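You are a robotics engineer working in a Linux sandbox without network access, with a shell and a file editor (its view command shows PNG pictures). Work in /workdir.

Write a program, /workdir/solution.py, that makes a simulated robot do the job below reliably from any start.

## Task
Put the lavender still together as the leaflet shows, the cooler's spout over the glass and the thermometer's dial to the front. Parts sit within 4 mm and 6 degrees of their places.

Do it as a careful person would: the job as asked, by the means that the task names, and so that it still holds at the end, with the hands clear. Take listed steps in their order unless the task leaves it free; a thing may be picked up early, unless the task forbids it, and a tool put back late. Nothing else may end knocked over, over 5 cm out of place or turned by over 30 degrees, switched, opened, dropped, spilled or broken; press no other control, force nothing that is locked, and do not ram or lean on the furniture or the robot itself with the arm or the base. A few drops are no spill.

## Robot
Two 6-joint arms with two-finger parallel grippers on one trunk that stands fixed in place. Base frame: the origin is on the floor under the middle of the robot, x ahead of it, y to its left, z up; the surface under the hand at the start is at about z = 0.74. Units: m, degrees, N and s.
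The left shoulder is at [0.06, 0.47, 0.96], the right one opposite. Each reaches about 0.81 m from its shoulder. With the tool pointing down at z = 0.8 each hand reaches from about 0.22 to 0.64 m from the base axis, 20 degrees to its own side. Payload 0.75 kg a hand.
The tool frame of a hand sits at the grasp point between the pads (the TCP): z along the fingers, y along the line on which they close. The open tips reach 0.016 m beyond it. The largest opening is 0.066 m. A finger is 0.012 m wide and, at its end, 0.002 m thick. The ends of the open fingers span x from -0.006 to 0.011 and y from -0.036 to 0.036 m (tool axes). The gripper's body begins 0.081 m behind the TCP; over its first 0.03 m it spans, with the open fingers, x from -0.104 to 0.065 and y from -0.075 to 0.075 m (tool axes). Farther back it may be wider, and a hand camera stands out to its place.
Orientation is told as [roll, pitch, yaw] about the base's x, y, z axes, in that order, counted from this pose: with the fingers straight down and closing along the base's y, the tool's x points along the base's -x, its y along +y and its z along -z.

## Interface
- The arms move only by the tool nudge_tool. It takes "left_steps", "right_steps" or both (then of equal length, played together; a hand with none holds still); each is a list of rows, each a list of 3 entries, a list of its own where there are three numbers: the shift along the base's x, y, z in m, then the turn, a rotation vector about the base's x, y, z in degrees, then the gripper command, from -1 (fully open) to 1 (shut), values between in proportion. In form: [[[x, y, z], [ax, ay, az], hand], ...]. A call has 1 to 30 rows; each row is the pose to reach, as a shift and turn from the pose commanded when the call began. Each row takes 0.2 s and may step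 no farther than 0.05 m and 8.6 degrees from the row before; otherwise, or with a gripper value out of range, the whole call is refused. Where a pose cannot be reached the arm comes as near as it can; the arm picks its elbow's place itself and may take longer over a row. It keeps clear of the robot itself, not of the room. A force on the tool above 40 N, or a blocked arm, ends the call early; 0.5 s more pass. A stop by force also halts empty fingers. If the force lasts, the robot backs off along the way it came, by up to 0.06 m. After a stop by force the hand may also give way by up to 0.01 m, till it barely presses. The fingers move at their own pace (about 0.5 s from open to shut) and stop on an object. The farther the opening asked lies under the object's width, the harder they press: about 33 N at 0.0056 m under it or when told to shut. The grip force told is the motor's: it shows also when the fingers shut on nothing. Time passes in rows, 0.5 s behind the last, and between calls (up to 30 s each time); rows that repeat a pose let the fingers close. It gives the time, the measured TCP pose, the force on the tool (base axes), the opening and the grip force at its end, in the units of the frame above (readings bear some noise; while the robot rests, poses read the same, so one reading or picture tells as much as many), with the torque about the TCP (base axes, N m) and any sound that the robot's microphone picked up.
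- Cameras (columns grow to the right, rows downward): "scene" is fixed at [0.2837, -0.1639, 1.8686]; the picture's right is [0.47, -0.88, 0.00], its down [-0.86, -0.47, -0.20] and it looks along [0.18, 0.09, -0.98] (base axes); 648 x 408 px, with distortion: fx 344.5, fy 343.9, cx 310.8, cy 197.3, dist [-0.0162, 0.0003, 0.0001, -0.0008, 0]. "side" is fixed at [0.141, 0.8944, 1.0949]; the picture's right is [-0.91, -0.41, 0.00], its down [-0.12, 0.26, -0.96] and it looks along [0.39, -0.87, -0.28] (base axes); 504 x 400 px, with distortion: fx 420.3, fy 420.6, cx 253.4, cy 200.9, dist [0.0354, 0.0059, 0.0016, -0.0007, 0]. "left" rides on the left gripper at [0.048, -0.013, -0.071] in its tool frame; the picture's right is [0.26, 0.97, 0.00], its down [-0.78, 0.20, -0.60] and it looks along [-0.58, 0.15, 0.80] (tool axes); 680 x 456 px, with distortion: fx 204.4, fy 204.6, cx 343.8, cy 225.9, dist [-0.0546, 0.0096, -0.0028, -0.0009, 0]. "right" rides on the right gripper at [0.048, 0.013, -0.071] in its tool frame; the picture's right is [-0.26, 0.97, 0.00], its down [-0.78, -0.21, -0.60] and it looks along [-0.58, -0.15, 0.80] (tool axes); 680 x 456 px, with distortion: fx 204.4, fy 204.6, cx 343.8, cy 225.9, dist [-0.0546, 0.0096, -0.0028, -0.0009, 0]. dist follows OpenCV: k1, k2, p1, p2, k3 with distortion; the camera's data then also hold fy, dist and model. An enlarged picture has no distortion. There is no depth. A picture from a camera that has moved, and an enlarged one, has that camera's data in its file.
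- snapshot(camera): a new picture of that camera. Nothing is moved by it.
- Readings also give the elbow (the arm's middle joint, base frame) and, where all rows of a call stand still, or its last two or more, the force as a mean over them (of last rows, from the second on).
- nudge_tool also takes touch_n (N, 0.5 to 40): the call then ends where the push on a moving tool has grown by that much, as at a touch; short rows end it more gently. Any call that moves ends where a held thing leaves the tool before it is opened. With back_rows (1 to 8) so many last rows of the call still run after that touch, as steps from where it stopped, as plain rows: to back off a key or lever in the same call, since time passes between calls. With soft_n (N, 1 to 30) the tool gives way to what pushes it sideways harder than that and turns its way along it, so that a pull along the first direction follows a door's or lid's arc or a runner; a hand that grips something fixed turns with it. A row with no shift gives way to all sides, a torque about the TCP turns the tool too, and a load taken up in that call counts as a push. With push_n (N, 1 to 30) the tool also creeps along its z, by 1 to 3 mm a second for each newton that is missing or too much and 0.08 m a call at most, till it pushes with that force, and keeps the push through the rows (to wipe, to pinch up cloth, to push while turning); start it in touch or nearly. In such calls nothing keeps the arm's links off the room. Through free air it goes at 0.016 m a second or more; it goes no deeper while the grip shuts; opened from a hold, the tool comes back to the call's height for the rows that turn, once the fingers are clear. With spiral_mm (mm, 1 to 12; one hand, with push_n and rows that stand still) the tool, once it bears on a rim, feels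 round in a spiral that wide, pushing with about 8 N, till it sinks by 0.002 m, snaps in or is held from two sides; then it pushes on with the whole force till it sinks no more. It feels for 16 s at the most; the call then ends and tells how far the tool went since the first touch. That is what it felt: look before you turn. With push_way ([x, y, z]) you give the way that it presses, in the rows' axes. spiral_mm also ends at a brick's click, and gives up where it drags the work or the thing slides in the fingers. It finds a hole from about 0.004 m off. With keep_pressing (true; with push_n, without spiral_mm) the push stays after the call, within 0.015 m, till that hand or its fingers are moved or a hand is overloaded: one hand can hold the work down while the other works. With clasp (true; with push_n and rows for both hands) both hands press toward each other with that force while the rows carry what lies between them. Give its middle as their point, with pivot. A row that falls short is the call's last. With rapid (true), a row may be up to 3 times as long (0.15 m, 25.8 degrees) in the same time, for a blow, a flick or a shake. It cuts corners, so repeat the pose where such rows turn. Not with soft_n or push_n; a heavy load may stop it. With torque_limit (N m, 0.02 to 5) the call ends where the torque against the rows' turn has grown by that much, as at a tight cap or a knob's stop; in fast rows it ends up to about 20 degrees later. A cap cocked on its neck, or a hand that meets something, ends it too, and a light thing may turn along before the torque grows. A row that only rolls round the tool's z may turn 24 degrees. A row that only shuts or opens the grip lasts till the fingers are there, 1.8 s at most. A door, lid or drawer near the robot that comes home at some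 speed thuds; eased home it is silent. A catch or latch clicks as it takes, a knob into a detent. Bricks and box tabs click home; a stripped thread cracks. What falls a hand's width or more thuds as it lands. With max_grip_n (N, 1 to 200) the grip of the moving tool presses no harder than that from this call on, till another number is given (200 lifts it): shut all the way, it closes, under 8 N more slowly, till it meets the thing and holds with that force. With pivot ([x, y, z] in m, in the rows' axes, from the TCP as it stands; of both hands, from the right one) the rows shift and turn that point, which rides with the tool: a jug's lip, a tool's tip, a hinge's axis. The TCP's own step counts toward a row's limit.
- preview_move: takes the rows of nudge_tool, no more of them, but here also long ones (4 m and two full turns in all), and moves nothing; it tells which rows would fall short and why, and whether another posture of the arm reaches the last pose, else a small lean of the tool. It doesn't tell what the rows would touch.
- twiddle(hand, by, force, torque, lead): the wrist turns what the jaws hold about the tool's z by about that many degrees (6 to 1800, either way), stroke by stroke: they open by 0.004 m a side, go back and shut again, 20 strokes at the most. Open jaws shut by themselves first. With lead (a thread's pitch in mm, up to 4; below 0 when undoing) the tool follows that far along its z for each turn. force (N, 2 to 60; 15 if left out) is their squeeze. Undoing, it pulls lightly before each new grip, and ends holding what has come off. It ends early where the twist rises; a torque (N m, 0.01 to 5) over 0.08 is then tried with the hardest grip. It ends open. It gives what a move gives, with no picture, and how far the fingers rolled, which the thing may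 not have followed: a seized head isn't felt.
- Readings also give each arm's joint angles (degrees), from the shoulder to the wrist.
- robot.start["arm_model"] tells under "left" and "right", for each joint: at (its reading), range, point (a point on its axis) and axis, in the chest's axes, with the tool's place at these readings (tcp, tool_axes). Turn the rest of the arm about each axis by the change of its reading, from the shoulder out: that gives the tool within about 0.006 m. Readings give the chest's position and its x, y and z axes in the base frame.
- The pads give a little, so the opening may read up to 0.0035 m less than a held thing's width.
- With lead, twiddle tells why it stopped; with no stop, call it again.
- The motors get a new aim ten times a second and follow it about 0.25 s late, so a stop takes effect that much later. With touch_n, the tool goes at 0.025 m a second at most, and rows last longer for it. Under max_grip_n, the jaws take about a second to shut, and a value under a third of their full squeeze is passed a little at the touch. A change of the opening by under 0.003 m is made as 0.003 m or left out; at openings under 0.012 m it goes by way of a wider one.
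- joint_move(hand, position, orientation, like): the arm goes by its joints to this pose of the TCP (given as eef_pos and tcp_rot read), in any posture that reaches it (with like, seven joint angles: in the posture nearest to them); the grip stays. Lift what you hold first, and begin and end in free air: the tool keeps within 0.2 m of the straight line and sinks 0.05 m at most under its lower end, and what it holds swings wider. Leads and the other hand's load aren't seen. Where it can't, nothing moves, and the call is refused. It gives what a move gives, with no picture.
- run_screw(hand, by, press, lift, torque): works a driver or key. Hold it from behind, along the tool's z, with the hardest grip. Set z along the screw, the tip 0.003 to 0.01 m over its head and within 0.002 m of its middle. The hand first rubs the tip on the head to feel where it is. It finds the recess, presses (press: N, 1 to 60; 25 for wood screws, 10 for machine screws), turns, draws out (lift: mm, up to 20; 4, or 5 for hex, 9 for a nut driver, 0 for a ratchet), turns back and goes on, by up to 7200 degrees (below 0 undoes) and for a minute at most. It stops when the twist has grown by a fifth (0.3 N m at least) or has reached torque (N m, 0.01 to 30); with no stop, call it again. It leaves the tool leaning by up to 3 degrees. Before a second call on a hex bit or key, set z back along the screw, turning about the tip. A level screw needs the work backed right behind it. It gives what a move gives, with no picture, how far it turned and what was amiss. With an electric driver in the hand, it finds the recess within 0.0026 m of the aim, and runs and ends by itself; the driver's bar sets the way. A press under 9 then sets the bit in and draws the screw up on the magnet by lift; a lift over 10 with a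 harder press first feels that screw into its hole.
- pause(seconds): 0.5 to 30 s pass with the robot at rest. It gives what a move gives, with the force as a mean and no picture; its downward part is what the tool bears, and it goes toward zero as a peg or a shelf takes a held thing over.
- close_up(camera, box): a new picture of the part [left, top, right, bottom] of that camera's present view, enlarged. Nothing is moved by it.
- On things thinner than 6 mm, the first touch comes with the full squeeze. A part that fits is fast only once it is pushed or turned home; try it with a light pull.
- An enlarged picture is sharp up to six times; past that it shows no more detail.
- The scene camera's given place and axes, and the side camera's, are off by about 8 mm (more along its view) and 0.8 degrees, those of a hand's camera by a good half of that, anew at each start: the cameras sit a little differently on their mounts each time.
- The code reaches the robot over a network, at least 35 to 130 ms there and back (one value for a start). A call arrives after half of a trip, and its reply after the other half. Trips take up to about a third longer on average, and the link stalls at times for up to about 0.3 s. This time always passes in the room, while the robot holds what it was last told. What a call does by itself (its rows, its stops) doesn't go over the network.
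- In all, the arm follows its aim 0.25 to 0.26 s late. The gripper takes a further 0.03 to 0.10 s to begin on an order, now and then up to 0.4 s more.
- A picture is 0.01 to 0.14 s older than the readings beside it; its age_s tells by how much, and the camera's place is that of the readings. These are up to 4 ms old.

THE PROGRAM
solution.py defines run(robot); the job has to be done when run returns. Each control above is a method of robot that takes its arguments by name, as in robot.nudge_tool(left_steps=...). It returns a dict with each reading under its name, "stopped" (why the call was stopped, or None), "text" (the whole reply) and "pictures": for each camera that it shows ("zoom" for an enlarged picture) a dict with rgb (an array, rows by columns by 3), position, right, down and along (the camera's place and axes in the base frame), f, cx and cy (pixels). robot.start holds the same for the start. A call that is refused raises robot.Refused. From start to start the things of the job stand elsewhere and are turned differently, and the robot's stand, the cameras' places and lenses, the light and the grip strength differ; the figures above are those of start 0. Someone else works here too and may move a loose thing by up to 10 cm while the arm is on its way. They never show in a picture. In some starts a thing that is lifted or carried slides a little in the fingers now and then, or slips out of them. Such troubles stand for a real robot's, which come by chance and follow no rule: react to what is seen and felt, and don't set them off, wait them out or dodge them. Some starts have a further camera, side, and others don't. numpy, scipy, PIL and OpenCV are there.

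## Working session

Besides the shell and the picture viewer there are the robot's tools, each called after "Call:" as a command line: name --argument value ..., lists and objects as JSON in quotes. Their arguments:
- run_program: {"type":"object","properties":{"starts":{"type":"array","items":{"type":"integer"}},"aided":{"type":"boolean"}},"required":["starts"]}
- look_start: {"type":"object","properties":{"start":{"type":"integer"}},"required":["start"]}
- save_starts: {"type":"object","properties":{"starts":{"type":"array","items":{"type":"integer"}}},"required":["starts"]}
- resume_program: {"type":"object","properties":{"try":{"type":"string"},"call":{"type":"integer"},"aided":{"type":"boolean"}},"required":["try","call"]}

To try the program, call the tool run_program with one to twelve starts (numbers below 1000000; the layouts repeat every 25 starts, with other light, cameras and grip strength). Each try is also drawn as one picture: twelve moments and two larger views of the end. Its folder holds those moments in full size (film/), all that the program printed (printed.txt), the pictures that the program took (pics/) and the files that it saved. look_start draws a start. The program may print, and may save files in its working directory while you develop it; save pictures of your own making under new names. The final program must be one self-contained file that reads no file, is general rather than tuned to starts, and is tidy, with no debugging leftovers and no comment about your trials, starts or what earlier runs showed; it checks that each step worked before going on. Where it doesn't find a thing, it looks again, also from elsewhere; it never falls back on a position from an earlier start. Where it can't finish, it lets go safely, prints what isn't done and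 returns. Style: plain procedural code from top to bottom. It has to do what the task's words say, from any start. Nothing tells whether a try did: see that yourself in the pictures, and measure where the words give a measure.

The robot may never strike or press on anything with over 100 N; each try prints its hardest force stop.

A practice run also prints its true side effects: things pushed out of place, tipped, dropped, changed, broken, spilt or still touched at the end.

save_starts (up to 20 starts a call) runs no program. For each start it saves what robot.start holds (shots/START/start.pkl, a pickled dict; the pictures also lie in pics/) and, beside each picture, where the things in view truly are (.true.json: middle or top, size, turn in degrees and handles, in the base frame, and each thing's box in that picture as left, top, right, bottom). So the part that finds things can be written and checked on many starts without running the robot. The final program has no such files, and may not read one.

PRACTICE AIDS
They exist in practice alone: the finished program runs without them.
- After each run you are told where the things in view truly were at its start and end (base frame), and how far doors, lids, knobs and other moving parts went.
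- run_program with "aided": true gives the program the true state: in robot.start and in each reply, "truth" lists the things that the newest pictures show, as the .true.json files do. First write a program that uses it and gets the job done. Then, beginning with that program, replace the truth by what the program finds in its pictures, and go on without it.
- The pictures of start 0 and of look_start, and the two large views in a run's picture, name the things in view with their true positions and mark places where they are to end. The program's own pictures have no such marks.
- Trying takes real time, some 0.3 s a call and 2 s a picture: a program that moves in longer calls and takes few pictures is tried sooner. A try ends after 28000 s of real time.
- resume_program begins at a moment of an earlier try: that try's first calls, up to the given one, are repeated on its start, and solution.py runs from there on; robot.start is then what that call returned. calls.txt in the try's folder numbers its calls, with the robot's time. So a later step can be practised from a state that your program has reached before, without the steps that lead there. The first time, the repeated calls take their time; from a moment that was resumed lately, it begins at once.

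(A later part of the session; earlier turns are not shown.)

```bash
cd /workdir && sed -n 901,1330p solution.py
```

```text
def best_screwed(belief, picture, name):
    """The belief with a lying coil turned about its axis, and shifted along it to suit, to where it fits best."""
    trials = [loosened(with_turn(belief, name, angle), name, spread((1, 1, 4), (1, 1, 10)))
              for angle in turns_of(name)[::4]]
    return max((fitted(trial, [picture], [name]) for trial in trials), key=lambda guess: fit_of(guess[1], [name]))[0]


def with_turn(belief, name, angle):
    turned = frame(axes=about("z", angle))
    mixing = np.eye(UNKNOWNS)
    mixing[SLOT[name], SLOT[name]] = twist_about(inverse(turned))
    return dict(belief, cov=mixing @ belief["cov"] @ mixing.T,
                value={**belief["value"], name: belief["value"][name] @ turned})


# ---------------------------------------------------------------- choosing grasps and ways

UP = np.array([0.0, 0.0, 1.0])
PAD = np.array([4, 0, 5]) * MM
GRIP_AXES = {"z": np.eye(3), "y": about("x", -np.pi / 2), "x": about("y", -np.pi / 2), "faces": about("z", np.pi / 2)}

# Where a part is held: a point (mm) and the axis through it, how far from that the pads meet, the width between
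# them and the opening to come with (mm), the least, best and most tilt of the tool from the axis (degrees), and
# how far short of the point the pads stay (mm).
Grip = namedtuple("Grip", "centre axis offset width opening tilts short", defaults=[0])
GRIPS = {
    "burner": [Grip((0, 0, 19), "z", 0, 49.6, 66, (0, 30, 70))],
    "glass": [Grip((0, 0, 35), "z", 0, 44, 64, (0, 30, 70))],
    "stove": [Grip((0, 0, 50), "z", 45.2, 3.6, 22, (-30, 10, 30))],
    "pedestal": [Grip((0, 0, 61), "z", 0, 56, 66, (0, 30, 70))],
    "pot": [Grip((0, 0, 81), "z", 0, 56, 66, (0, 30, 70))],
    "bucket": [Grip((0, 0, 73), "z", 42.7, 2.3, 22, (-30, 10, 30))],
    "column": [Grip((0, 0, 35), "z", 0, 55.6, 66, (0, 30, 70))],
    "coil": [Grip((0, 0, 96), "z", 0, 22, 42, (0, 30, 70))],
    "sieve": [Grip((0, 0, 53), "z", 0, 11.8, 32, (0, 40, 80))],
    "dome": [Grip((0, 0, 79), "z", 0, 22, 42, (0, 40, 70))],
    "pipe": [Grip((0, -72, 137.3), "y", 0, 11.8, 32, (40, 90, 140))],
    "dial": [Grip((0, 0, 60), "faces", 0, 12.4, 30, (0, 45, 90)), Grip((-1, 0, 60.8), "x", 0, 31.8, 46, (0, 30, 90))],
    "rest": [Grip((0, 0, 84), "z", 0, 32, 52, (0, 35, 70))],
}
FALLEN_GRIPS = {
    "stove": [Grip((0, 0, 7), "z", 45.2, 3.6, 22, (150, 170, 210))],
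    "pedestal": [Grip((0, 0, 9), "z", 0, 56, 66, (50, 130, 180))],
    "pot": [Grip((0, 0, 81), "z", 27.2, 1.5, 20, (-60, 0, 60))],
    "coil": [Grip((0, 0, 45), "z", 0, 53, 66, (20, 50, 130))],
    "sieve": [Grip((0, 0, 16), "z", 0, 47, 64, (20, 50, 180))],
    "pipe": [Grip((0, 0, 116), "z", 0, 17.8, 36, (20, 50, 90)), Grip((0, -170, 60), "z", 0, 11.8, 30, (20, 50, 90))],
    "dial": [Grip((-6.8, 0, 60.8), "x", 0, 31.8, 46, (0, 30, 70)),
             Grip((6.8, 0, 60.8), "x", 0, 31.8, 46, (110, 150, 180))],
}

# A pose at which a part is taken or left, what it stands on there, the lifts (mm) from which it goes in and at
# which it is clear of all, and how far beside it to aim (mm).
Stop = namedtuple("Stop", "pose support entry clear aside", defaults=[(0, 0)])
Move = namedtuple("Move", "cost hand grip grasp start goal")

# How far a way may bulge: up, toward the shoulder, outward round it, and with the tool swung aside.
DETOURS = list(product((0, 0.03, 0.06, 0.1, 0.15, 0.2, 0.27), (0, 0.05, 0.11, 0.16, 0.21), (0, 0.07, 0.14), [0]))
LEVEL_DETOURS = list(product([0], np.arange(0, 0.26, 0.05), (0, 0.05, 0.1, 0.15), (0, -0.03, 0.03, -0.06, 0.06)))


def is_upright(belief, name):
    return pose_of(belief, name)[2, 2] > 0.9


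def grips_for(belief, name):
    """A part that has fallen over may be taken from any side, and with the very tips of the fingers."""
    if is_upright(belief, name):
        return GRIPS[name]
    grips = [grip if grip.offset or name == "pipe" else grip._replace(tilts=(20, 50, 180)) for grip in GRIPS[name][:1]]
    grips += FALLEN_GRIPS.get(name, [])
    return grips + [grip._replace(short=6.5) for grip in grips if grip.width < 25 and not grip.offset]


def grasps_of(grip):
    """Tool poses in a part's frame (azimuths x other choices) and what speaks against each."""
    least, best, most = grip.tilts
    tilts, flips = (grid.ravel() for grid in np.meshgrid(np.arange(least, most + 1, 5 + 5 * (most > 90)), (0, 180)))
    azimuths = np.arange(0, 360, 180 if grip.axis == "faces" else 10)
    axes = GRIP_AXES[grip.axis] @ aimed(azimuths[:, None] * DEG, tilts * DEG)
    pads = np.array(grip.centre) * MM + grip.offset * MM * axes[..., 1]
    axes = axes @ about("z", flips * DEG)
    return frame(pads - axes @ (PAD + UP * grip.short * MM), axes), ((tilts - best) / 45) ** 2 + 0.2 * grip.short


def way_out(tool):
    """The way in which open fingers leave a part: as nearly upward as their plane allows."""
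    closing = tool[..., :3, 1]
    return unit(UP - closing * closing[..., 2:] - 0.3 * tool[..., :3, 2])


def shifted(pose, shift):
    return frame(shift) @ pose


def balls_at(poses, balls):
    centres = apply(poses, balls[:, :3])
    return np.concatenate([centres, np.broadcast_to(balls[:, 3:], centres.shape[:-1] + (1,))], -1)


def with_load(belief, name):
    """A thing and what stands on it and goes with it."""
    return [other for other in things_in(belief) if name and name in (other, belief["parent"][other])]


def cloud_of(belief, names, axes=np.eye(4)):
    """The points of these things, in the given frame."""
    return np.concatenate([apply(inverse(axes) @ pose_of(belief, name), CLOUDS[name]) for name in names])


def room_without(job, name):
    """What there is to keep clear of."""
    belief = job["belief"]
    others = [other for other in things_in(belief) if other not in with_load(belief, name)]
    return cKDTree(cloud_of(belief, others) if others else np.zeros((1, 3)), 64), job["leaflet"]


def gaps(room, balls, floor=TABLE):
    """How far each ball is from the things, the table, the leaning leaflet and the robot's own stand."""
    tree, leaflet = room
    x, y, z, radius = np.moveaxis(balls, -1, 0)
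    return np.min([tree.query(balls[..., :3], eps=0.1, distance_upper_bound=0.095)[0], z - floor,
                   np.max([leaflet + 0.3 * (z - TABLE) - x, 0.05 - y, z - TABLE - 0.35], 0),
                   np.maximum(x - 0.2, z - 0.83),
                   np.maximum(np.hypot(x - 0.06, np.abs(y) - 0.47) - 0.1, z - 1.03)], 0) - radius


def strain(joints):
    """A cost that grows toward the ends of the joints' useful ranges."""
    margin = np.minimum(joints - LOWEST, HIGHEST - joints) / DEG
    cost = 2 * np.exp(-np.abs(margin) / 10).sum(-1) + 0.25 * (joints[..., 3] ** 2 + 0.5 * joints[..., 5] ** 2)
    stretch = np.clip((55 * DEG - joints[..., 2]) / (12 * DEG), 0, None) ** 2
    return np.where((margin > 0).all(-1), cost + stretch, np.inf)


def crowding(gap, least, enough):
    return np.where(gap > least, 4 * np.clip((enough - gap) / (enough - least), 0, 1) ** 2, np.inf)


def station_cost(job, hand, room, tools, opening, width, lift):
    """What speaks against working at these tool poses, coming by way_out and lifting straight up."""
    stations = np.stack([tools] + [shifted(tools, way_out(tools) * back) for back in (0.02, 0.045)]
                        + [shifted(tools, UP * lift)], -3)
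    joints = joints_to_reach(job["belief"], hand, stations)
    cost = strain(joints).max(-1)
    cost[np.abs(joints - joints[..., :1, :]).max((-1, -2)) > 60 * DEG] = np.inf
    balls = np.r_[hand_balls(hand, width)[:2 * len(FINGER_BALLS)], hand_balls(hand, opening)]
    cost[(tools[..., 2, :3] @ balls[:, :3].T + tools[..., 2, 3:] - balls[:, 3]).min(-1) < TABLE - 0.001] = np.inf
    open_to = np.isfinite(cost)
    balls = balls_at(stations[open_to], balls), arm_balls(hand, joints[open_to])[..., 9:, :]
    gap = gaps(room, np.concatenate(balls, -2)).min(-2)
    fingers = 4 * len(FINGER_BALLS)
    cost[open_to] += crowding(gap[:, :fingers].min(-1), -0.001, 0.012) + crowding(gap[:, fingers:].min(-1), 0.007, 0.03)
    return cost


def self_cost(cloud, grip, grasps):
    """What speaks against these grasps on account of the part's own shape."""
    balls, fingers = hand_balls("right", grip.opening * MM), 2 * len(FINGER_BALLS)
    balls = np.r_[balls, balls[fingers:] * (1, -1, 1, 1)]
    centres = apply(grasps.reshape(-1, 4, 4), balls[:, :3])
    gap = cKDTree(cloud).query(centres, distance_upper_bound=0.06)[0] - balls[:, 3]
    cost = crowding(gap[:, :fingers].min(1), 0.0005, 0.003) + crowding(gap[:, fingers:].min(1), 0.005, 0.015)
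    return cost.reshape(grasps.shape[:2])


def swing_cost(name, pose, grasps):
    """What speaks against grasps in which a lying part's weight would swing it round the pads."""
    tools = pose @ grasps
    levers = (np.cross(middle_of(name, pose) - tools[..., :3, 3], UP) * tools[..., :3, 1]).sum(-1)
    return 150 * np.clip(WEIGHTS[name] * np.abs(levers) - 0.025, 0, None) * (pose[2, 2] < 0.9)


def grasp_costs(job, name, stops):
    """For each grip and hand: the grasps, and what speaks against each of them at each stop."""
    belief, room = job["belief"], room_without(job, name)
    cloud = cloud_of(belief, with_load(belief, name), pose_of(belief, name))
    for grip in grips_for(belief, name):
        grasps, cost = grasps_of(grip)
        cost = (cost + self_cost(cloud, grip, grasps)) / 2
        alike = 1 if grip.axis != "z" else len(grasps) if name in ROUND else ALIKE_TURNS.get(name, 1)
        widths = grip.opening * MM, grip.width * MM
        for hand in HANDS:
            yield hand, grip, grasps, alike, np.array([
                cost + station_cost(job, hand, room, stop.pose @ grasps, *widths, stop.clear * MM + 0.01)
                + swing_cost(name, stop.pose, grasps) for stop in stops])


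def moves_between(job, name, start, goal):
    """The hands and grasps that take a part from start to goal, or to a pose that looks the same; the best first."""
    moves = []
    for hand, grip, grasps, alike, (taking, giving) in grasp_costs(job, name, (start, goal)):
        for steps in range(0, len(grasps), len(grasps) // alike):
            end = goal.pose @ frame(axes=about("z", 2 * np.pi * steps / len(grasps)))
            twist = np.linalg.norm(turn_of(end[:3, :3] @ start.pose[:3, :3].T))
            total = (taking + np.roll(giving, -steps, 0)).ravel() + 0.3 * twist ** 2
            moves += [Move(total[k], hand, grip, grasps.reshape(-1, 4, 4)[k], start, goal._replace(pose=end))
                      for k in np.argsort(total)[:12] if np.isfinite(total[k])]
    return sorted(moves, key=lambda move: move.cost)


def joint_lines(belief, hand, start, end, detour, count=33):
    """Two ways between joint readings, by a detour: one turns the tool evenly, the other the wrist's joints."""
    parts = np.linspace(0, 1, count)[:, None]
    eased, bulge = 0.5 - 0.5 * np.cos(np.pi * parts), np.sin(np.pi * parts)
    tools = tool_at(belief, hand, np.array([start, end]))
    wrists = tools[:, :3, 3] - WRIST * tools[:, :3, 2] - SHOULDER[hand]
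    ends = np.c_[wrists[:, 2], np.hypot(wrists[:, 0], wrists[:, 1]), np.arctan2(wrists[:, 1], wrists[:, 0]), (0, 0)]
    detour = np.multiply(detour, (1, -1, 2.5 if hand == "left" else -2.5, 10))
    height, radius, swing, aside = (ends[0] + eased * (ends[1] - ends[0]) + bulge * detour).T
    wrists = SHOULDER[hand] + np.c_[radius * np.cos(swing), radius * np.sin(swing), height]
    axes = about("z", aside) @ turn(eased * turn_of(tools[1, :3, :3] @ tools[0, :3, :3].T)) @ tools[0, :3, :3]
    even = joints_to_reach(belief, hand, frame(wrists + WRIST * axes[..., 2], axes))
    even[0], even[-1] = start, end
    return even, np.c_[even[:, :3], start[3:] + eased * (end[3:] - start[3:])]


def best_way(job, hand, start, end, name=None, grasp=None):
    """Joint readings along a clear way between these two, with the named thing held by this grasp; or None."""
    belief, room, balls = job["belief"], room_without(job, name), hand_balls(hand, job["opening"][hand])
    if name:
        points = cloud_of(belief, with_load(belief, name), pose_of(belief, name) @ grasp)
        points = points[np.unique(np.floor(points / 0.014), axis=0, return_index=True)[1]]
        balls = np.r_[balls, np.c_[points, np.full(len(points), 0.004)]]
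    detours = LEVEL_DETOURS if name == "rest" else DETOURS
    best, best_cost = None, np.inf
    for length, detour in sorted((np.abs(detour).sum(), detour) for detour in detours):
        for joints in joint_lines(belief, hand, start, end, detour) if 4 * length < best_cost else ():
            beyond = np.maximum(LOWEST - joints, joints - HIGHEST).max(-1)
            steps, tools = np.abs(np.diff(joints, axis=0)), tool_at(belief, hand, joints)
            ups = (tools @ inverse(grasp))[:, 2, :3] if name else np.zeros((2, 3))
            tipping = np.linalg.norm(ups - ups[0], axis=1).max()
            cost = 4 * length + 0.2 * steps.sum() + 8 * tipping
            if beyond.max() > max(beyond[0], beyond[-1], 0) + 0.01 or steps.max() > 20 * DEG or cost >= best_cost:
                continue
            moving = np.concatenate([balls_at(tools, balls), arm_balls(hand, joints)[:, 7:]], 1)
            gap, height = gaps(room, moving, 0).min(1), (moving[..., 2] - moving[..., 3]).min(1) - TABLE
            away = [np.linalg.norm(tools[:, :3, 3] - tools[k, :3, 3], axis=1) for k in (0, -1)]
            wanted = np.minimum(0.045, np.minimum(gap[0] + 0.35 * away[0], gap[-1] + 0.35 * away[1]))
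            cost += 150 * (wanted - gap).max()
            clear = (gap > np.minimum(0.012, wanted - 0.004)) & (height > min(height[0], height[-1], 0.04) - 0.004)
            if clear.all() and cost < best_cost:
                best, best_cost = joints, cost
    return best


# ---------------------------------------------------------------- moving the arms

FULL_OPENING = 0.066


class Mishap(Exception):
    """A step did not go as planned."""


def take_in(job, reply):
    for hand in HANDS:
        axes = Rotation.from_euler("xyz", reply[hand + "_tcp_rot"], degrees=True).as_matrix() @ POINTING_DOWN
        joints = joints_for(hand, frame(reply[hand + "_eef_pos"], axes))
        job["belief"] = after_move(job["belief"], hand, joints, reply[hand + "_width"])


def resting_command(job, hand, joints):
    """The command under which the soft joints rest at these readings, and the friction's reach around it."""
    sag, band = give_of(hand, joints, job["load"][hand])
    return joints - sag + job["trim"][hand], band


def jump(job, hand, joints):
    """Goes by the robot's own joint move, which also sets the pose that later rows count from."""
    job["command"][hand] = resting_command(job, hand, joints)[0]
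    tool = linkage(hand, job["command"][hand])[0]
    angles = Rotation.from_matrix(tool[:3, :3] @ POINTING_DOWN).as_euler("xyz", degrees=True)
    take_in(job, job["robot"].joint_move(hand=hand, position=tool[:3, 3].tolist(), orientation=angles.tolist(),
                                         like=np.insert(COUNTING[hand] * joints / DEG, 2, 0).tolist()))


def stride(hand, joints):
    """The length of each step between joint values, a turn counting as the way of a point 0.3 m out."""
    tools = linkage(hand, joints)[0]
    turns = turn_of(tools[1:, :3, :3] @ tools[:-1, :3, :3].transpose(0, 2, 1))
    return np.maximum(np.linalg.norm(np.diff(tools[:, :3, 3], axis=0), axis=1), 0.3 * np.linalg.norm(turns, axis=1))


def forget(job, name):
    """Gives up the place of a thing, so that it will be searched for."""
    job["belief"] = without(job["belief"], *with_load(job["belief"], name))
    job["on rest"] = [other for other in job["on rest"] if other != name]
    job["done"] = [other for other in job["done"] if other in job["belief"]["value"]]


def check_hold(job, hand, stopped):
    """Makes sure that what the hand took is still between its fingers."""
    name, width = job["held"][hand], job["belief"]["width"][hand]
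    if name and ("left the tool" in stopped or width < max(0.4 * job["grip width"], job["grip width"] - 0.005)):
        job["held"][hand], job["load"][hand] = None, 0
        forget(job, name)
        raise Mishap(f"the {name} slipped out of the fingers")


def play(job, hand, commands, **options):
    """Sends joint commands as rows, with more rows between where a step would be too long."""
    commands = np.r_[[job["command"][hand]], commands]
    rows = np.concatenate([np.linspace(commands[k], commands[k + 1], 2 + int(length / 0.04))[1:]
                           for k, length in enumerate(stride(hand, commands))])
    grip = 1 - 2 * job["opening"][hand] / FULL_OPENING
    for batch in np.array_split(rows, -(-len(rows) // 30)):
        start = linkage(hand, job["command"][hand])[0]
        steps = [[(tool[:3, 3] - start[:3, 3]).tolist(), (turn_of(tool[:3, :3] @ start[:3, :3].T) / DEG).tolist(), grip]
                 for tool in linkage(hand, batch)[0]]
        reply = job["robot"].nudge_tool(**{hand + "_steps": steps}, **options)
        job["command"][hand] = batch[-1]
        take_in(job, reply)
        short = "out of reach" in reply["text"] or np.abs(job["belief"]["joints"][hand] - batch[-1]).max() > 7 * DEG
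        stopped = reply["stopped"] or "short of its aim" * bool(short)
        if stopped:
            jump(job, hand, job["belief"]["joints"][hand])
        check_hold(job, hand, stopped)
        if stopped:
            raise Mishap(f"the {hand} arm was {stopped}")


def follow(job, hand, way, pace):
    """Goes along joint readings, easing in and out, and leads each joint by its friction."""
    lengths = np.r_[0, np.cumsum(stride(hand, way) + 1e-9)]
    marks = lengths[-1] * (0.5 - 0.5 * np.cos(np.linspace(0, np.pi, 3 + int(1.57 * lengths[-1] / pace))))
    joints = np.stack([np.interp(marks, lengths, column) for column in way.T], 1)
    heading = np.tanh((joints - joints[np.maximum(np.arange(len(joints)) - 3, 0)]) / (0.15 * DEG))
    resting, band = resting_command(job, hand, joints)
    leading = resting + 0.95 * band * heading
    play(job, hand, np.r_[leading[1:], leading[-1:], leading[-1:], resting[-1:]])


def glide(job, hand, goal, pace=0.008):
    """Moves the tool along a straight line."""
    start, parts = pose_of(job["belief"], hand + " tool"), np.linspace(0, 1, 9)[:, None]
    axes = turn(parts * turn_of(goal[:3, :3] @ start[:3, :3].T)) @ start[:3, :3]
    way = joints_to_reach(job["belief"], hand, frame(start[:3, 3] + parts * (goal[:3, 3] - start[:3, 3]), axes))
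    if (np.maximum(LOWEST - way, way - HIGHEST) > 8 * DEG).any() or np.abs(np.diff(way, axis=0)).max() > 30 * DEG:
        raise Mishap(f"the {hand} arm cannot go straight there")
    follow(job, hand, way, pace)


def travel(job, hand, joints):
    """Goes by a clear way to these joint readings."""
    belief, name = job["belief"], job["held"][hand]
    way = best_way(job, hand, belief["joints"][hand], joints, name, inverse(belief["value"][name]) if name else None)
    if way is None:
        raise Mishap(f"the {hand} arm has no clear way")
    follow(job, hand, way, 0.028 if name else 0.038)


def miss_of(job, hand, goal, points):
    """How far these points of the tool are from where they should be: sideways, and too high."""
    miss = apply(pose_of(job["belief"], hand + " tool"), points) - apply(goal, points)
    return np.linalg.norm(miss[:, :2], axis=1).max(), miss[np.abs(miss[:, 2]).argmax(), 2]


def settle(job, hand, goal, points, sideways, upright, tries=6):
    """Coaxes the sticking joints till these points of the tool are in place; tells whether they are."""
    for attempt in range(tries + 1):
        aside, above = miss_of(job, hand, goal, points)
        there = aside < sideways * (1 + 0.1 * attempt) and abs(above) < upright * (1 + 0.1 * attempt)
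        if there or attempt == tries:
            return there
        target = joints_to_reach(job["belief"], hand, goal)
        error = target - job["belief"]["joints"][hand]
        job["trim"][hand] = np.clip(job["trim"][hand] + 0.3 * error, -1.5 * DEG, 1.5 * DEG)
        resting, band = resting_command(job, hand, target)
        push = resting + np.clip(4.5 * error, -0.85 * band, 0.85 * band)
        play(job, hand, [push, push, resting])


def set_opening(job, hand, opening, **options):
    job["opening"][hand] = opening
    play(job, hand, [job["command"][hand]] * 5, **options)


def parked_joints(hand):
    """Over the robot's own stand, out of the scene camera's view of the table, with an eye on the board."""
    inward = -1 if hand == "left" else 1
    return joints_for(hand, frame(SHOULDER[hand] + (0.11, 0.26 * inward, 0.1), aimed(35 * DEG * inward, 48 * DEG)))


def is_parked(job, hand):
    return np.abs(job["belief"]["joints"][hand] - parked_joints(hand)).max() < 5 * DEG


def park(job, hand):
    if not is_parked(job, hand):
        travel(job, hand, parked_joints(hand))
        if job["opening"][hand] < FULL_OPENING:
            set_opening(job, hand, FULL_OPENING)


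def stand_clear(job):
    for hand in HANDS:
        park(job, hand)


# ---------------------------------------------------------------- looking

GOOD_FIT, FAIR_FIT, POOR_FIT, NO_FIT, UNLIKELY = 0.45, 0.35, 0.3, 0.2, 0.05
ON_REST = {"pipe": frame(), "dial": frame((0, 0.046, 0))}
SEARCH_ORDER = ["board", "rest", "pot", "bucket", "dome", "stove", "pedestal", "coil", "column", "burner", "sieve",
                "glass"]
VIEWS = [(0.4, 0.12, 1.05, -25, 5), (0.4, 0.32, 1.0, 10, 15), (0.52, 0.25, 1.0, -70, 25), (0.45, 0.1, 0.97, -10, 20)]


def picture_of(job, camera, around=None):
    """A new picture; an enlarged one of the given points, where they are in view."""
    picture = None
    if around is not None:
        lens = job["lenses"][camera]
        local = apply(inverse(pose_of(job["belief"], camera + " camera")), around)
        pixels, size = project(lens, local), np.array(lens["rgb"].shape[1::-1])
        half = max(*(np.ptp(pixels, axis=0) / size / 2 * 1.15), 1 / 12) * size
        low = np.clip((pixels.min(0) + pixels.max(0)) / 2 - half, 0, np.maximum(size - 2 * half, 0))
        if half[0] < 0.45 * size[0] and local[:, 2].min() > 0.02:
            box = np.r_[low, low + 2 * half].astype(int).tolist()
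            picture = job["robot"].close_up(camera=camera, box=box)["pictures"]["zoom"]
    picture = picture or job["robot"].snapshot(camera=camera)["pictures"][camera]
    if camera not in job["colours"]:
        job["colours"][camera] = colour_table(colour_cast(job["lenses"][camera]))
    return prepare(dict(picture, camera=camera), job["colours"][camera])


def surroundings(belief, names, margin):
    points = cloud_of(belief, names)[::10]
    return np.r_[points - (margin, 0, 0), points + (margin, 0, 0), points - (0, margin, 0), points + (0, margin, 0)]
```

```bash
cd /workdir && sed -n 1331,1700p solution.py
```

```text
def overview(job, area=WORK_AREA):
    return picture_of(job, "scene", np.array(list(product(*area.T, [TABLE]))))


def resting_attitudes(name):
    """The poses in which a part can lie on the table when it has fallen over, with its centre over the origin."""
    centre = centre_of(name, np.eye(4))
    hull = ConvexHull(MESHES[name]["points"] - centre)
    normals, heights = hull.equations[:, :3], -hull.equations[:, 3]
    rocked = unit(normals[:, None] + np.array(list(product((-0.25, 0, 0.25), repeat=3))))
    balanced = (heights[:, None] * normals @ normals.T - heights).max(1) < 0.0005
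    stable = np.flatnonzero(balanced & ((rocked @ hull.points[hull.vertices].T).max(-1).min(1) > heights - 0.0006))
    told_by = slice(0, 3) if name in ("pipe", "dial") else slice(2, 3)
    downs, attitudes = [-UP] * (name not in ("pipe", "dial")), []
    for k in stable[np.argsort(heights[stable])]:
        down = normals[k]
        if all(np.abs(down - other)[told_by].max() > 0.25 for other in downs):
            axes = Rotation.align_vectors([-UP], [down])[0].as_matrix()
            downs.append(down)
            attitudes.append(frame(heights[k] * UP - axes @ centre, axes))
    return attitudes


def attitudes_of(name, fallen):
    """The poses about the origin in which to look for a thing."""
    yaws = frame(axes=about("z", np.arange(0, 360, 10 if name in ("board", "rest", "pipe") else 20) * DEG))
    if name in ("board", "rest"):
        return list(yaws @ frame(-middle_of(name, np.eye(4)) * (1, 1, 0)))
    attitudes = [] if name in ("pipe", "dial") else [frame()]
    for attitude in resting_attitudes(name) if fallen else []:
        attitudes += [attitude] if attitude[2, 2] < -0.99 else list(yaws @ attitude)
    return attitudes


def with_riders(belief, names):
    """The belief with the named parts at their places on the pipe rest."""
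    for name in names:
        play_in_socket = spread((0.6, 0.6, 0.2), (0.4, 0.4, 4 if name == "dial" else 0.3))
        belief = with_frame(belief, name, ON_REST[name], play_in_socket, "rest")
    return belief


def sockets_of(job, name):
    """The poses off the table in which a part that was let go may have come to rest."""
    known, sockets = things_in(job["belief"]), []
    if name in STEPS and STEPS[name][0] in known and (name != "pipe" or "coil" in known):
        sockets.append(seat_of(job, name).pose)
    if name in ON_REST and "rest" in known:
        sockets.append(pose_of(job["belief"], "rest") @ ON_REST[name])
    return sockets


def laid_on(belief, picture, names, poses):
    """The beliefs that come of fitting a thing and its riders from each of these poses, the best first."""
    guesses = [fitted(with_riders(with_sighting(belief, picture, names[0], pose), names[1:]), [picture], names)
               for pose in poses]
    return [trial for trial, _ in sorted(guesses, key=lambda guess: -fit_of(guess[1], names, 5))]


def lookalikes(belief, picture, name, centre):
    """The resting poses in which a thing's centre would show in the picture where this point does."""
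    ray = pose_of(belief, picture["camera"] + " camera")[:3, 3] - centre
    poses = []
    for attitude in attitudes_of(name, True):
        shift = centre - centre_of(name, attitude)
        poses.append(on_ground(belief, picture, name, shifted(attitude, shift + ray * (TABLE - shift[2]) / ray[2])))
    return [pose for pose in poses if not overlaps(belief, name, pose)]


def likely_poses(belief, picture, name, fallen, area):
    """A few upright and a few lying poses in which a thing matches the picture's colours."""
    poses = []
    for _, pose in best_places(belief, picture, name, attitudes_of(name, fallen), area):
        pose = on_ground(belief, picture, name, pose)
        alike = [other for other in poses if (other[2, 2] > 0.99) == (pose[2, 2] > 0.99)]
        if len(alike) < (4 if pose[2, 2] > 0.99 else 8) and not overlaps(belief, name, pose) \
                and all(np.abs(pose - other).max() > 0.025 for other in alike):
            poses.append(pose)
    if name in ("board", "rest"):
        poses += [pose @ frame(2 * middle_of(name, np.eye(4)) * (1, 1, 0), about("z", np.pi)) for pose in poses]
    return poses


def find(job, name, picture, area):
    """Searches a picture for a thing and checks the likeliest places closely; tells whether it was found."""
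    names, fallen = [name] + job["on rest"] * (name == "rest"), name in job["touched"]
    belief, sockets = without(job["belief"], *names), sockets_of(job, name) if fallen else []
    trials = laid_on(belief, picture, names, sockets + likely_poses(belief, picture, name, fallen, area))
    lying = [trial for trial in trials if not is_upright(trial, name)]
    spots = [middle_of(name, pose_of(trial, name)) for trial in lying]
    elsewhere = [trial for trial, spot in zip(lying, spots) if np.linalg.norm(spot - spots[0]) > 0.04]
    best = POOR_FIT
    for trial in [trial for trial in trials if is_upright(trial, name)][:2] + lying[:1] + elsewhere[:1]:
        close = picture_of(job, picture["camera"], surroundings(trial, [name], 0.03))
        if not is_upright(trial, name):
            poses = lookalikes(belief, close, name, centre_of(name, pose_of(trial, name)))
            trial = laid_on(belief, close, names, [pose_of(other, name) for other in lying] + poses)[0]
        trial, fits = fitted(loosened(trial, name, spread((1.5, 1.5, 0), 0)), [close], names)
        upright = is_upright(trial, name)
        if name in ("pot", "bucket", "stove", "coil") or name == "dial" and upright:
            trial = (best_screwed if name == "coil" and not upright else best_turned)(trial, close, name)
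            trial, fits = fitted(loosened(trial, name, spread(0, (0, 0, 4))), [close], names)
        fit, worth = (fit_of(fits, names, few) - UNLIKELY * (not upright) for few in (2, 20))
        if fit > GOOD_FIT and worth > best:
            job["belief"], best = trial, worth
    return best > POOR_FIT


def look(job, camera, around=None, but=None):
    """Takes a picture and learns from all that fits it, but for the named thing."""
    picture, belief = picture_of(job, camera, around), job["belief"]
    trial, fits = fitted(belief, [picture], [name for name in things_in(belief) if name not in with_load(belief, but)])
    sound = [name for name in fits if fits[name][1] > POOR_FIT]
    job["belief"] = trial if len(sound) == len(fits) else fitted(belief, [picture], sound)[0]
    return picture


def fitted_swung(belief, pictures, name, slack):
    """Lays a held part on the pictures from each angle by which it may have swung round the pads; the best fit."""
    names, pads, guesses = with_load(belief, name), pose_of(belief, belief["parent"][name]) @ frame(PAD), []
    for angle in np.arange(-60, 61, 12) * DEG:
        swung = frame(PAD, about("y", angle)) @ frame(-PAD) @ belief["value"][name]
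        trial = dict(belief, value={**belief["value"], name: swung})
        for part in (1.5, 1, 0.3):
            trial, fits = fitted(loosened(trial, name, slack * part, pads), pictures, names)
        guesses.append((trial, fits))
    return max(guesses, key=lambda guess: fit_of(guess[1], names, 20))


def refind(job, pictures, name, slack):
    """Lays a thing on the pictures, close to its believed pose or else off by about slack; tells whether it fits."""
    belief, names = job["belief"], with_load(job["belief"], name)
    held = name in job["held"].values()
    pivot = pose_of(belief, belief["parent"][name]) @ frame(PAD) if held else \
        frame(middle_of(name, pose_of(belief, name)))
    near, far = (fitted(loosened(belief, name, slack * part, pivot), pictures, names) for part in (1 / 6, 1))
    trial, fits = far if fit_of(far[1], names) > max(fit_of(near[1], names) + UNLIKELY, POOR_FIT) else near
    if held and fit_of(fits, names) < GOOD_FIT:
        swung = fitted_swung(belief, pictures, name, slack)
        trial, fits = swung if fit_of(swung[1], names) > GOOD_FIT + 2 * UNLIKELY else (trial, fits)
    if fit_of(fits, names) > FAIR_FIT:
        job["belief"] = trial
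    return fit_of(fits, names) > FAIR_FIT


def go_to_view(job, hand, view):
    x, y, z, azimuth, tilt = view
    side = 1 if hand == "left" else -1
    travel(job, hand, joints_for(hand, frame((x, side * y, z), aimed(side * azimuth * DEG, tilt * DEG))))


def get_to_know(job, hand):
    """Looks at the table from a few sides, to learn how this arm and its camera differ from their readings."""
    for view, opening in zip(VIEWS, (0.066, 0.02, 0.04, 0.066)):
        job["opening"][hand] = opening
        go_to_view(job, hand, view)
        picture = picture_of(job, hand)
        job["belief"] = fitted(job["belief"], [picture], [f"{hand} finger {side}" for side in FINGER_MESHES])[0]
        job["belief"] = fitted(job["belief"], [picture], things_in(job["belief"]))[0]
    park(job, hand)


def missing(job):
    return [name for name in SEARCH_ORDER + ["pipe", "dial"]
            if name not in job["belief"]["value"] and name not in job["on rest"]]


def area_around(point, radius):
    return np.clip([point[:2] - radius, point[:2] + radius], *WORK_AREA)


def search(job, picture, area):
    for name in missing(job):
        find(job, name, picture, area)
    clouds = [cloud_of(job["belief"], [name]) for name in things_in(job["belief"])]
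    job["leaflet"] = max([job["leaflet"]] + [cloud[:, 0].max() + 0.02 for cloud in clouds if cloud[:, 1].mean() > 0.1])


def search_from_above(job):
    """Searches the whole table, and then one enlarged part of it after another."""
    middles = np.array(list(product((0.39, 0.69), (-0.45, -0.15, 0.15, 0.45))))
    for area in [WORK_AREA] + [area_around(middle, 0.19) for middle in middles]:
        if missing(job):
            search(job, overview(job, area), area)


def go_to_see(job, point):
    """Brings the camera that gets there best near to a point; tells which one that is."""
    axes = aimed(np.arange(-90, 91, 30) * DEG, 10 * DEG)
    backs = np.array([0.17, 0.24, 0.31])[:, None]
    tools = frame(point - backs[..., None] * (axes @ (-0.4, 0, 0.92)), axes)
    costs = np.array([station_cost(job, hand, room_without(job, None), tools, FULL_OPENING, 0, 0) + 15 * backs
                      for hand in HANDS])
    side, *choice = np.unravel_index(costs.argmin(), costs.shape)
    travel(job, HANDS[side], joints_to_reach(job["belief"], HANDS[side], tools[tuple(choice)]))
    return HANDS[side]


def fitted_at(belief, pictures, name, yaw):
    """Lays a thing on the pictures, starting from this turn; gives what that is worth, the belief and the fit."""
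    belief = with_turn(belief, name, yaw - yaw_of(pose_of(belief, name)))
    belief, fits = fitted(loosened(belief, name, spread((1, 1, 0.5), (0, 0, 8))), pictures, [name])
    count, quality = fits.get(name, (0, 0))
    return count * (quality - POOR_FIT), belief, quality


def all_round(job, names, but=None):
    """Pictures of these things from both parked hands and from above."""
    stand_clear(job)
    return [look(job, camera, surroundings(job["belief"], names, 0.03), but) for camera in HANDS + ("scene",)]


def look_over(job):
    """Gives up the seated parts that are no longer where they were put; the stove's bars hide the burner."""
    names = [name for name in job["done"] if name != "burner"]
    fits = fitted(job["belief"], all_round(job, names), names)[1] if names else {}
    for name, (count, quality) in fits.items():
        if count > 25 and quality < NO_FIT:
            forget(job, name)


def read_turn(job, name):
    """Tries a nearly round part at every turn against the views from all round."""
    pictures = all_round(job, [name], name)
    trials = [fitted_at(job["belief"], pictures, name, yaw) for yaw in turns_of(name)]
    _, trial, quality = max(trials, key=lambda entry: entry[0])
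    for _ in range(6):
        _, trial, quality = fitted_at(job["belief"], pictures, name, yaw_of(pose_of(trial, name)))
    if quality > FAIR_FIT:
        job["belief"] = trial


def search_with_hands(job):
    """Looks for what the scene camera does not show from one place after another."""
    for hand in HANDS:
        for x, y, _, azimuth, tilt in VIEWS:
            if missing(job):
                go_to_view(job, hand, (x - 0.07, y, 1.14, azimuth, tilt + 10))
                search(job, look(job, hand), area_around(pose_of(job["belief"], hand + " tool")[:3, 3], 0.3))
        park(job, hand)


def take_stock(job, needed):
    """Checks from above that the loose things are where they were, and looks for those that are not. What is not
    found upright is next sought lying as well; if it is not needed yet, it may wait for its cover to be taken off."""
    picture = overview(job)
    for name in things_in(job["belief"]):
        if name != "board" and name not in job["done"] + job["on rest"] and not burden_of(job, name):
            names = with_load(job["belief"], name)
            fits = fitted(loosened(job["belief"], name, spread((1.5, 1.5, 0), 0)), [picture], names)[1]
            if fit_of(fits, names) < FAIR_FIT and sum(count for count, _ in fits.values()) > 15:
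                forget(job, name)
    lost = missing(job)
    if not lost:
        return
    stand_clear(job)
    search_from_above(job)
    for name in lost:
        if name in job["touched"] and name not in missing(job):
            place = middle_of(name, pose_of(job["belief"], name))
            hand = go_to_see(job, place)
            if not find(job, name, look(job, hand), area_around(place, 0.04)):
                forget(job, name)
            park(job, hand)
    search_with_hands(job)
    if set(missing(job)) - job["touched"] or set(needed) - set(things_in(job["belief"])):
        job["touched"].update(set(missing(job)) & set(STEPS))
        raise Mishap("could not find the " + " and the ".join(missing(job)))


# ---------------------------------------------------------------- taking and placing

# Each part in the leaflet's order: what it stands on, where on that (mm), and the lifts (mm) from which it goes in
# and at which it is clear of all.
STEPS = {
    "burner": ("board", (18, 85, 16), 10, 25),
    "glass": ("board", (-44, -85, 16), 10, 25),
    "stove": ("board", (18, 85, 16), 10, 58),
    "pedestal": ("board", (18, -85, 16), 10, 25),
    "pot": ("stove", (0, 0, 50), 12, 28),
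    "bucket": ("pedestal", (0, 0, 69), 11, 28),
    "column": ("pot", (0, 0, 80), 12, 28),
    "coil": ("bucket", (0, 0, 10), 10, 90),
    "sieve": ("column", (0, 0, 9), 45, 58),
    "dome": ("column", (0, 0, 42), 12, 42),
    "pipe": ("dome", (0, 0, -14.6), 15, 30),
    "dial": ("pipe", (0, 0, 93.6), 24, 38),
}
BACK = 0.05
ASIDES = [(0, 0), (0, 0), (1.5, 0), (-0.75, 1.3), (-0.75, -1.3)]
SHOVED, SLID, SETTLED = spread((6, 6, 0), (0, 0, 5)), spread((5, 1, 5), (3, 8, 3)), spread(2.5, 3)


def seat_of(job, name):
    """Where a part belongs, going by where the part under it stands."""
    support, place, entry, clear = STEPS[name]
    belief = job["belief"]
    pose = frame(apply(pose_of(belief, support), np.array(place) * MM), pose_of(belief, "board")[:3, :3])
    if name == "pipe":
        head, tail = apply(pose_of(belief, "dome"), (0, 0, 0.0857)), apply(pose_of(belief, "coil"), (0, 0, 0.105))
        axes = about("z", np.arctan2(tail[0] - head[0], head[1] - tail[1]))
        pose = frame((*(head + tail)[:2] / 2, pose[2, 3]), axes) @ frame((0, 0.085, 0))
    return Stop(pose, support, entry, clear)


def stack_under(name):
    """The parts that bear this one, down to the board."""
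    support = STEPS[name][0]
    return [] if support == "board" else [support] + stack_under(support)


def burden_of(job, name):
    """The seated parts that this one bears, from the bottom up."""
    return [other for other in STEPS if other in job["done"] and name in stack_under(other)]


def place_on_board(name):
    return np.sum([STEPS[part][1] for part in [name] + stack_under(name)], 0) * MM


def drift_of(job, name):
    """How far (mm) to draw a part aside within its socket, so that the small errors of a stack do not add up."""
    way = apply(pose_of(job["belief"], "board"), place_on_board(name)) - seat_of(job, name).pose[:3, 3]
    return np.clip(0.6 * way[:2] / MM, -0.8, 0.8)


def feet_of(name):
    """The points of a part that have to find their seat."""
    return np.array({"pipe": [(0, 0, 92), (0, -170, 18)], "dial": [(0, 0, 20)]}.get(name, [(0, 0, 0)])) * MM


def is_seated(job, name):
    error = inverse(seat_of(job, name).pose) @ pose_of(job["belief"], name)
    marks = np.r_[feet_of(name), [np.array(GRIPS[name][0].centre) * MM]]
    miss = apply(error, marks) - marks
    yaw = 0 if name in ROUND + ("coil",) else wrap(yaw_of(error), 2 * np.pi / ALIKE_TURNS.get(name, 1))
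    return np.linalg.norm(miss[:, :2], axis=1).max() < 0.0035 and np.abs(miss[:, 2]).max() < 0.003 \
        and error[2, 2] > np.cos(4.5 * DEG) and abs(yaw) < 4.5 * DEG


def tool_of(job, hand):
    return pose_of(job["belief"], hand + " tool")


def over_seat(job, name):
    return name in STEPS and np.linalg.norm((pose_of(job["belief"], name) - seat_of(job, name).pose)[:2, 3]) < 0.03


def pictures_at(job, hand, name):
    """Pictures of a part by this hand's camera and, over its seat, also by the other hand's from the side."""
    pictures = [look(job, hand, but=name)]
    if over_seat(job, name):
        around = surroundings(job["belief"], [name], 0.025)
        height = max((pose_of(job["belief"], name) - seat_of(job, name).pose)[2, 3], 0) + 0.03
        pictures.append(look(job, other_hand(hand), np.r_[around, around - UP * height], name))
    return pictures


def look_at(job, hand, name, slack):
    """Finds a part again that may have moved by about slack, or by far more."""
    if not any(refind(job, pictures_at(job, hand, name), name, wider * slack) for wider in (1, 2.5)):
        if not job["held"][hand]:
            forget(job, name)
        raise Mishap(f"the {name} is not where it should be")


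def take(job, name, move):
    """Grips and lifts a part, unless it turns out to stand too far from where the move expects it; tells which."""
```

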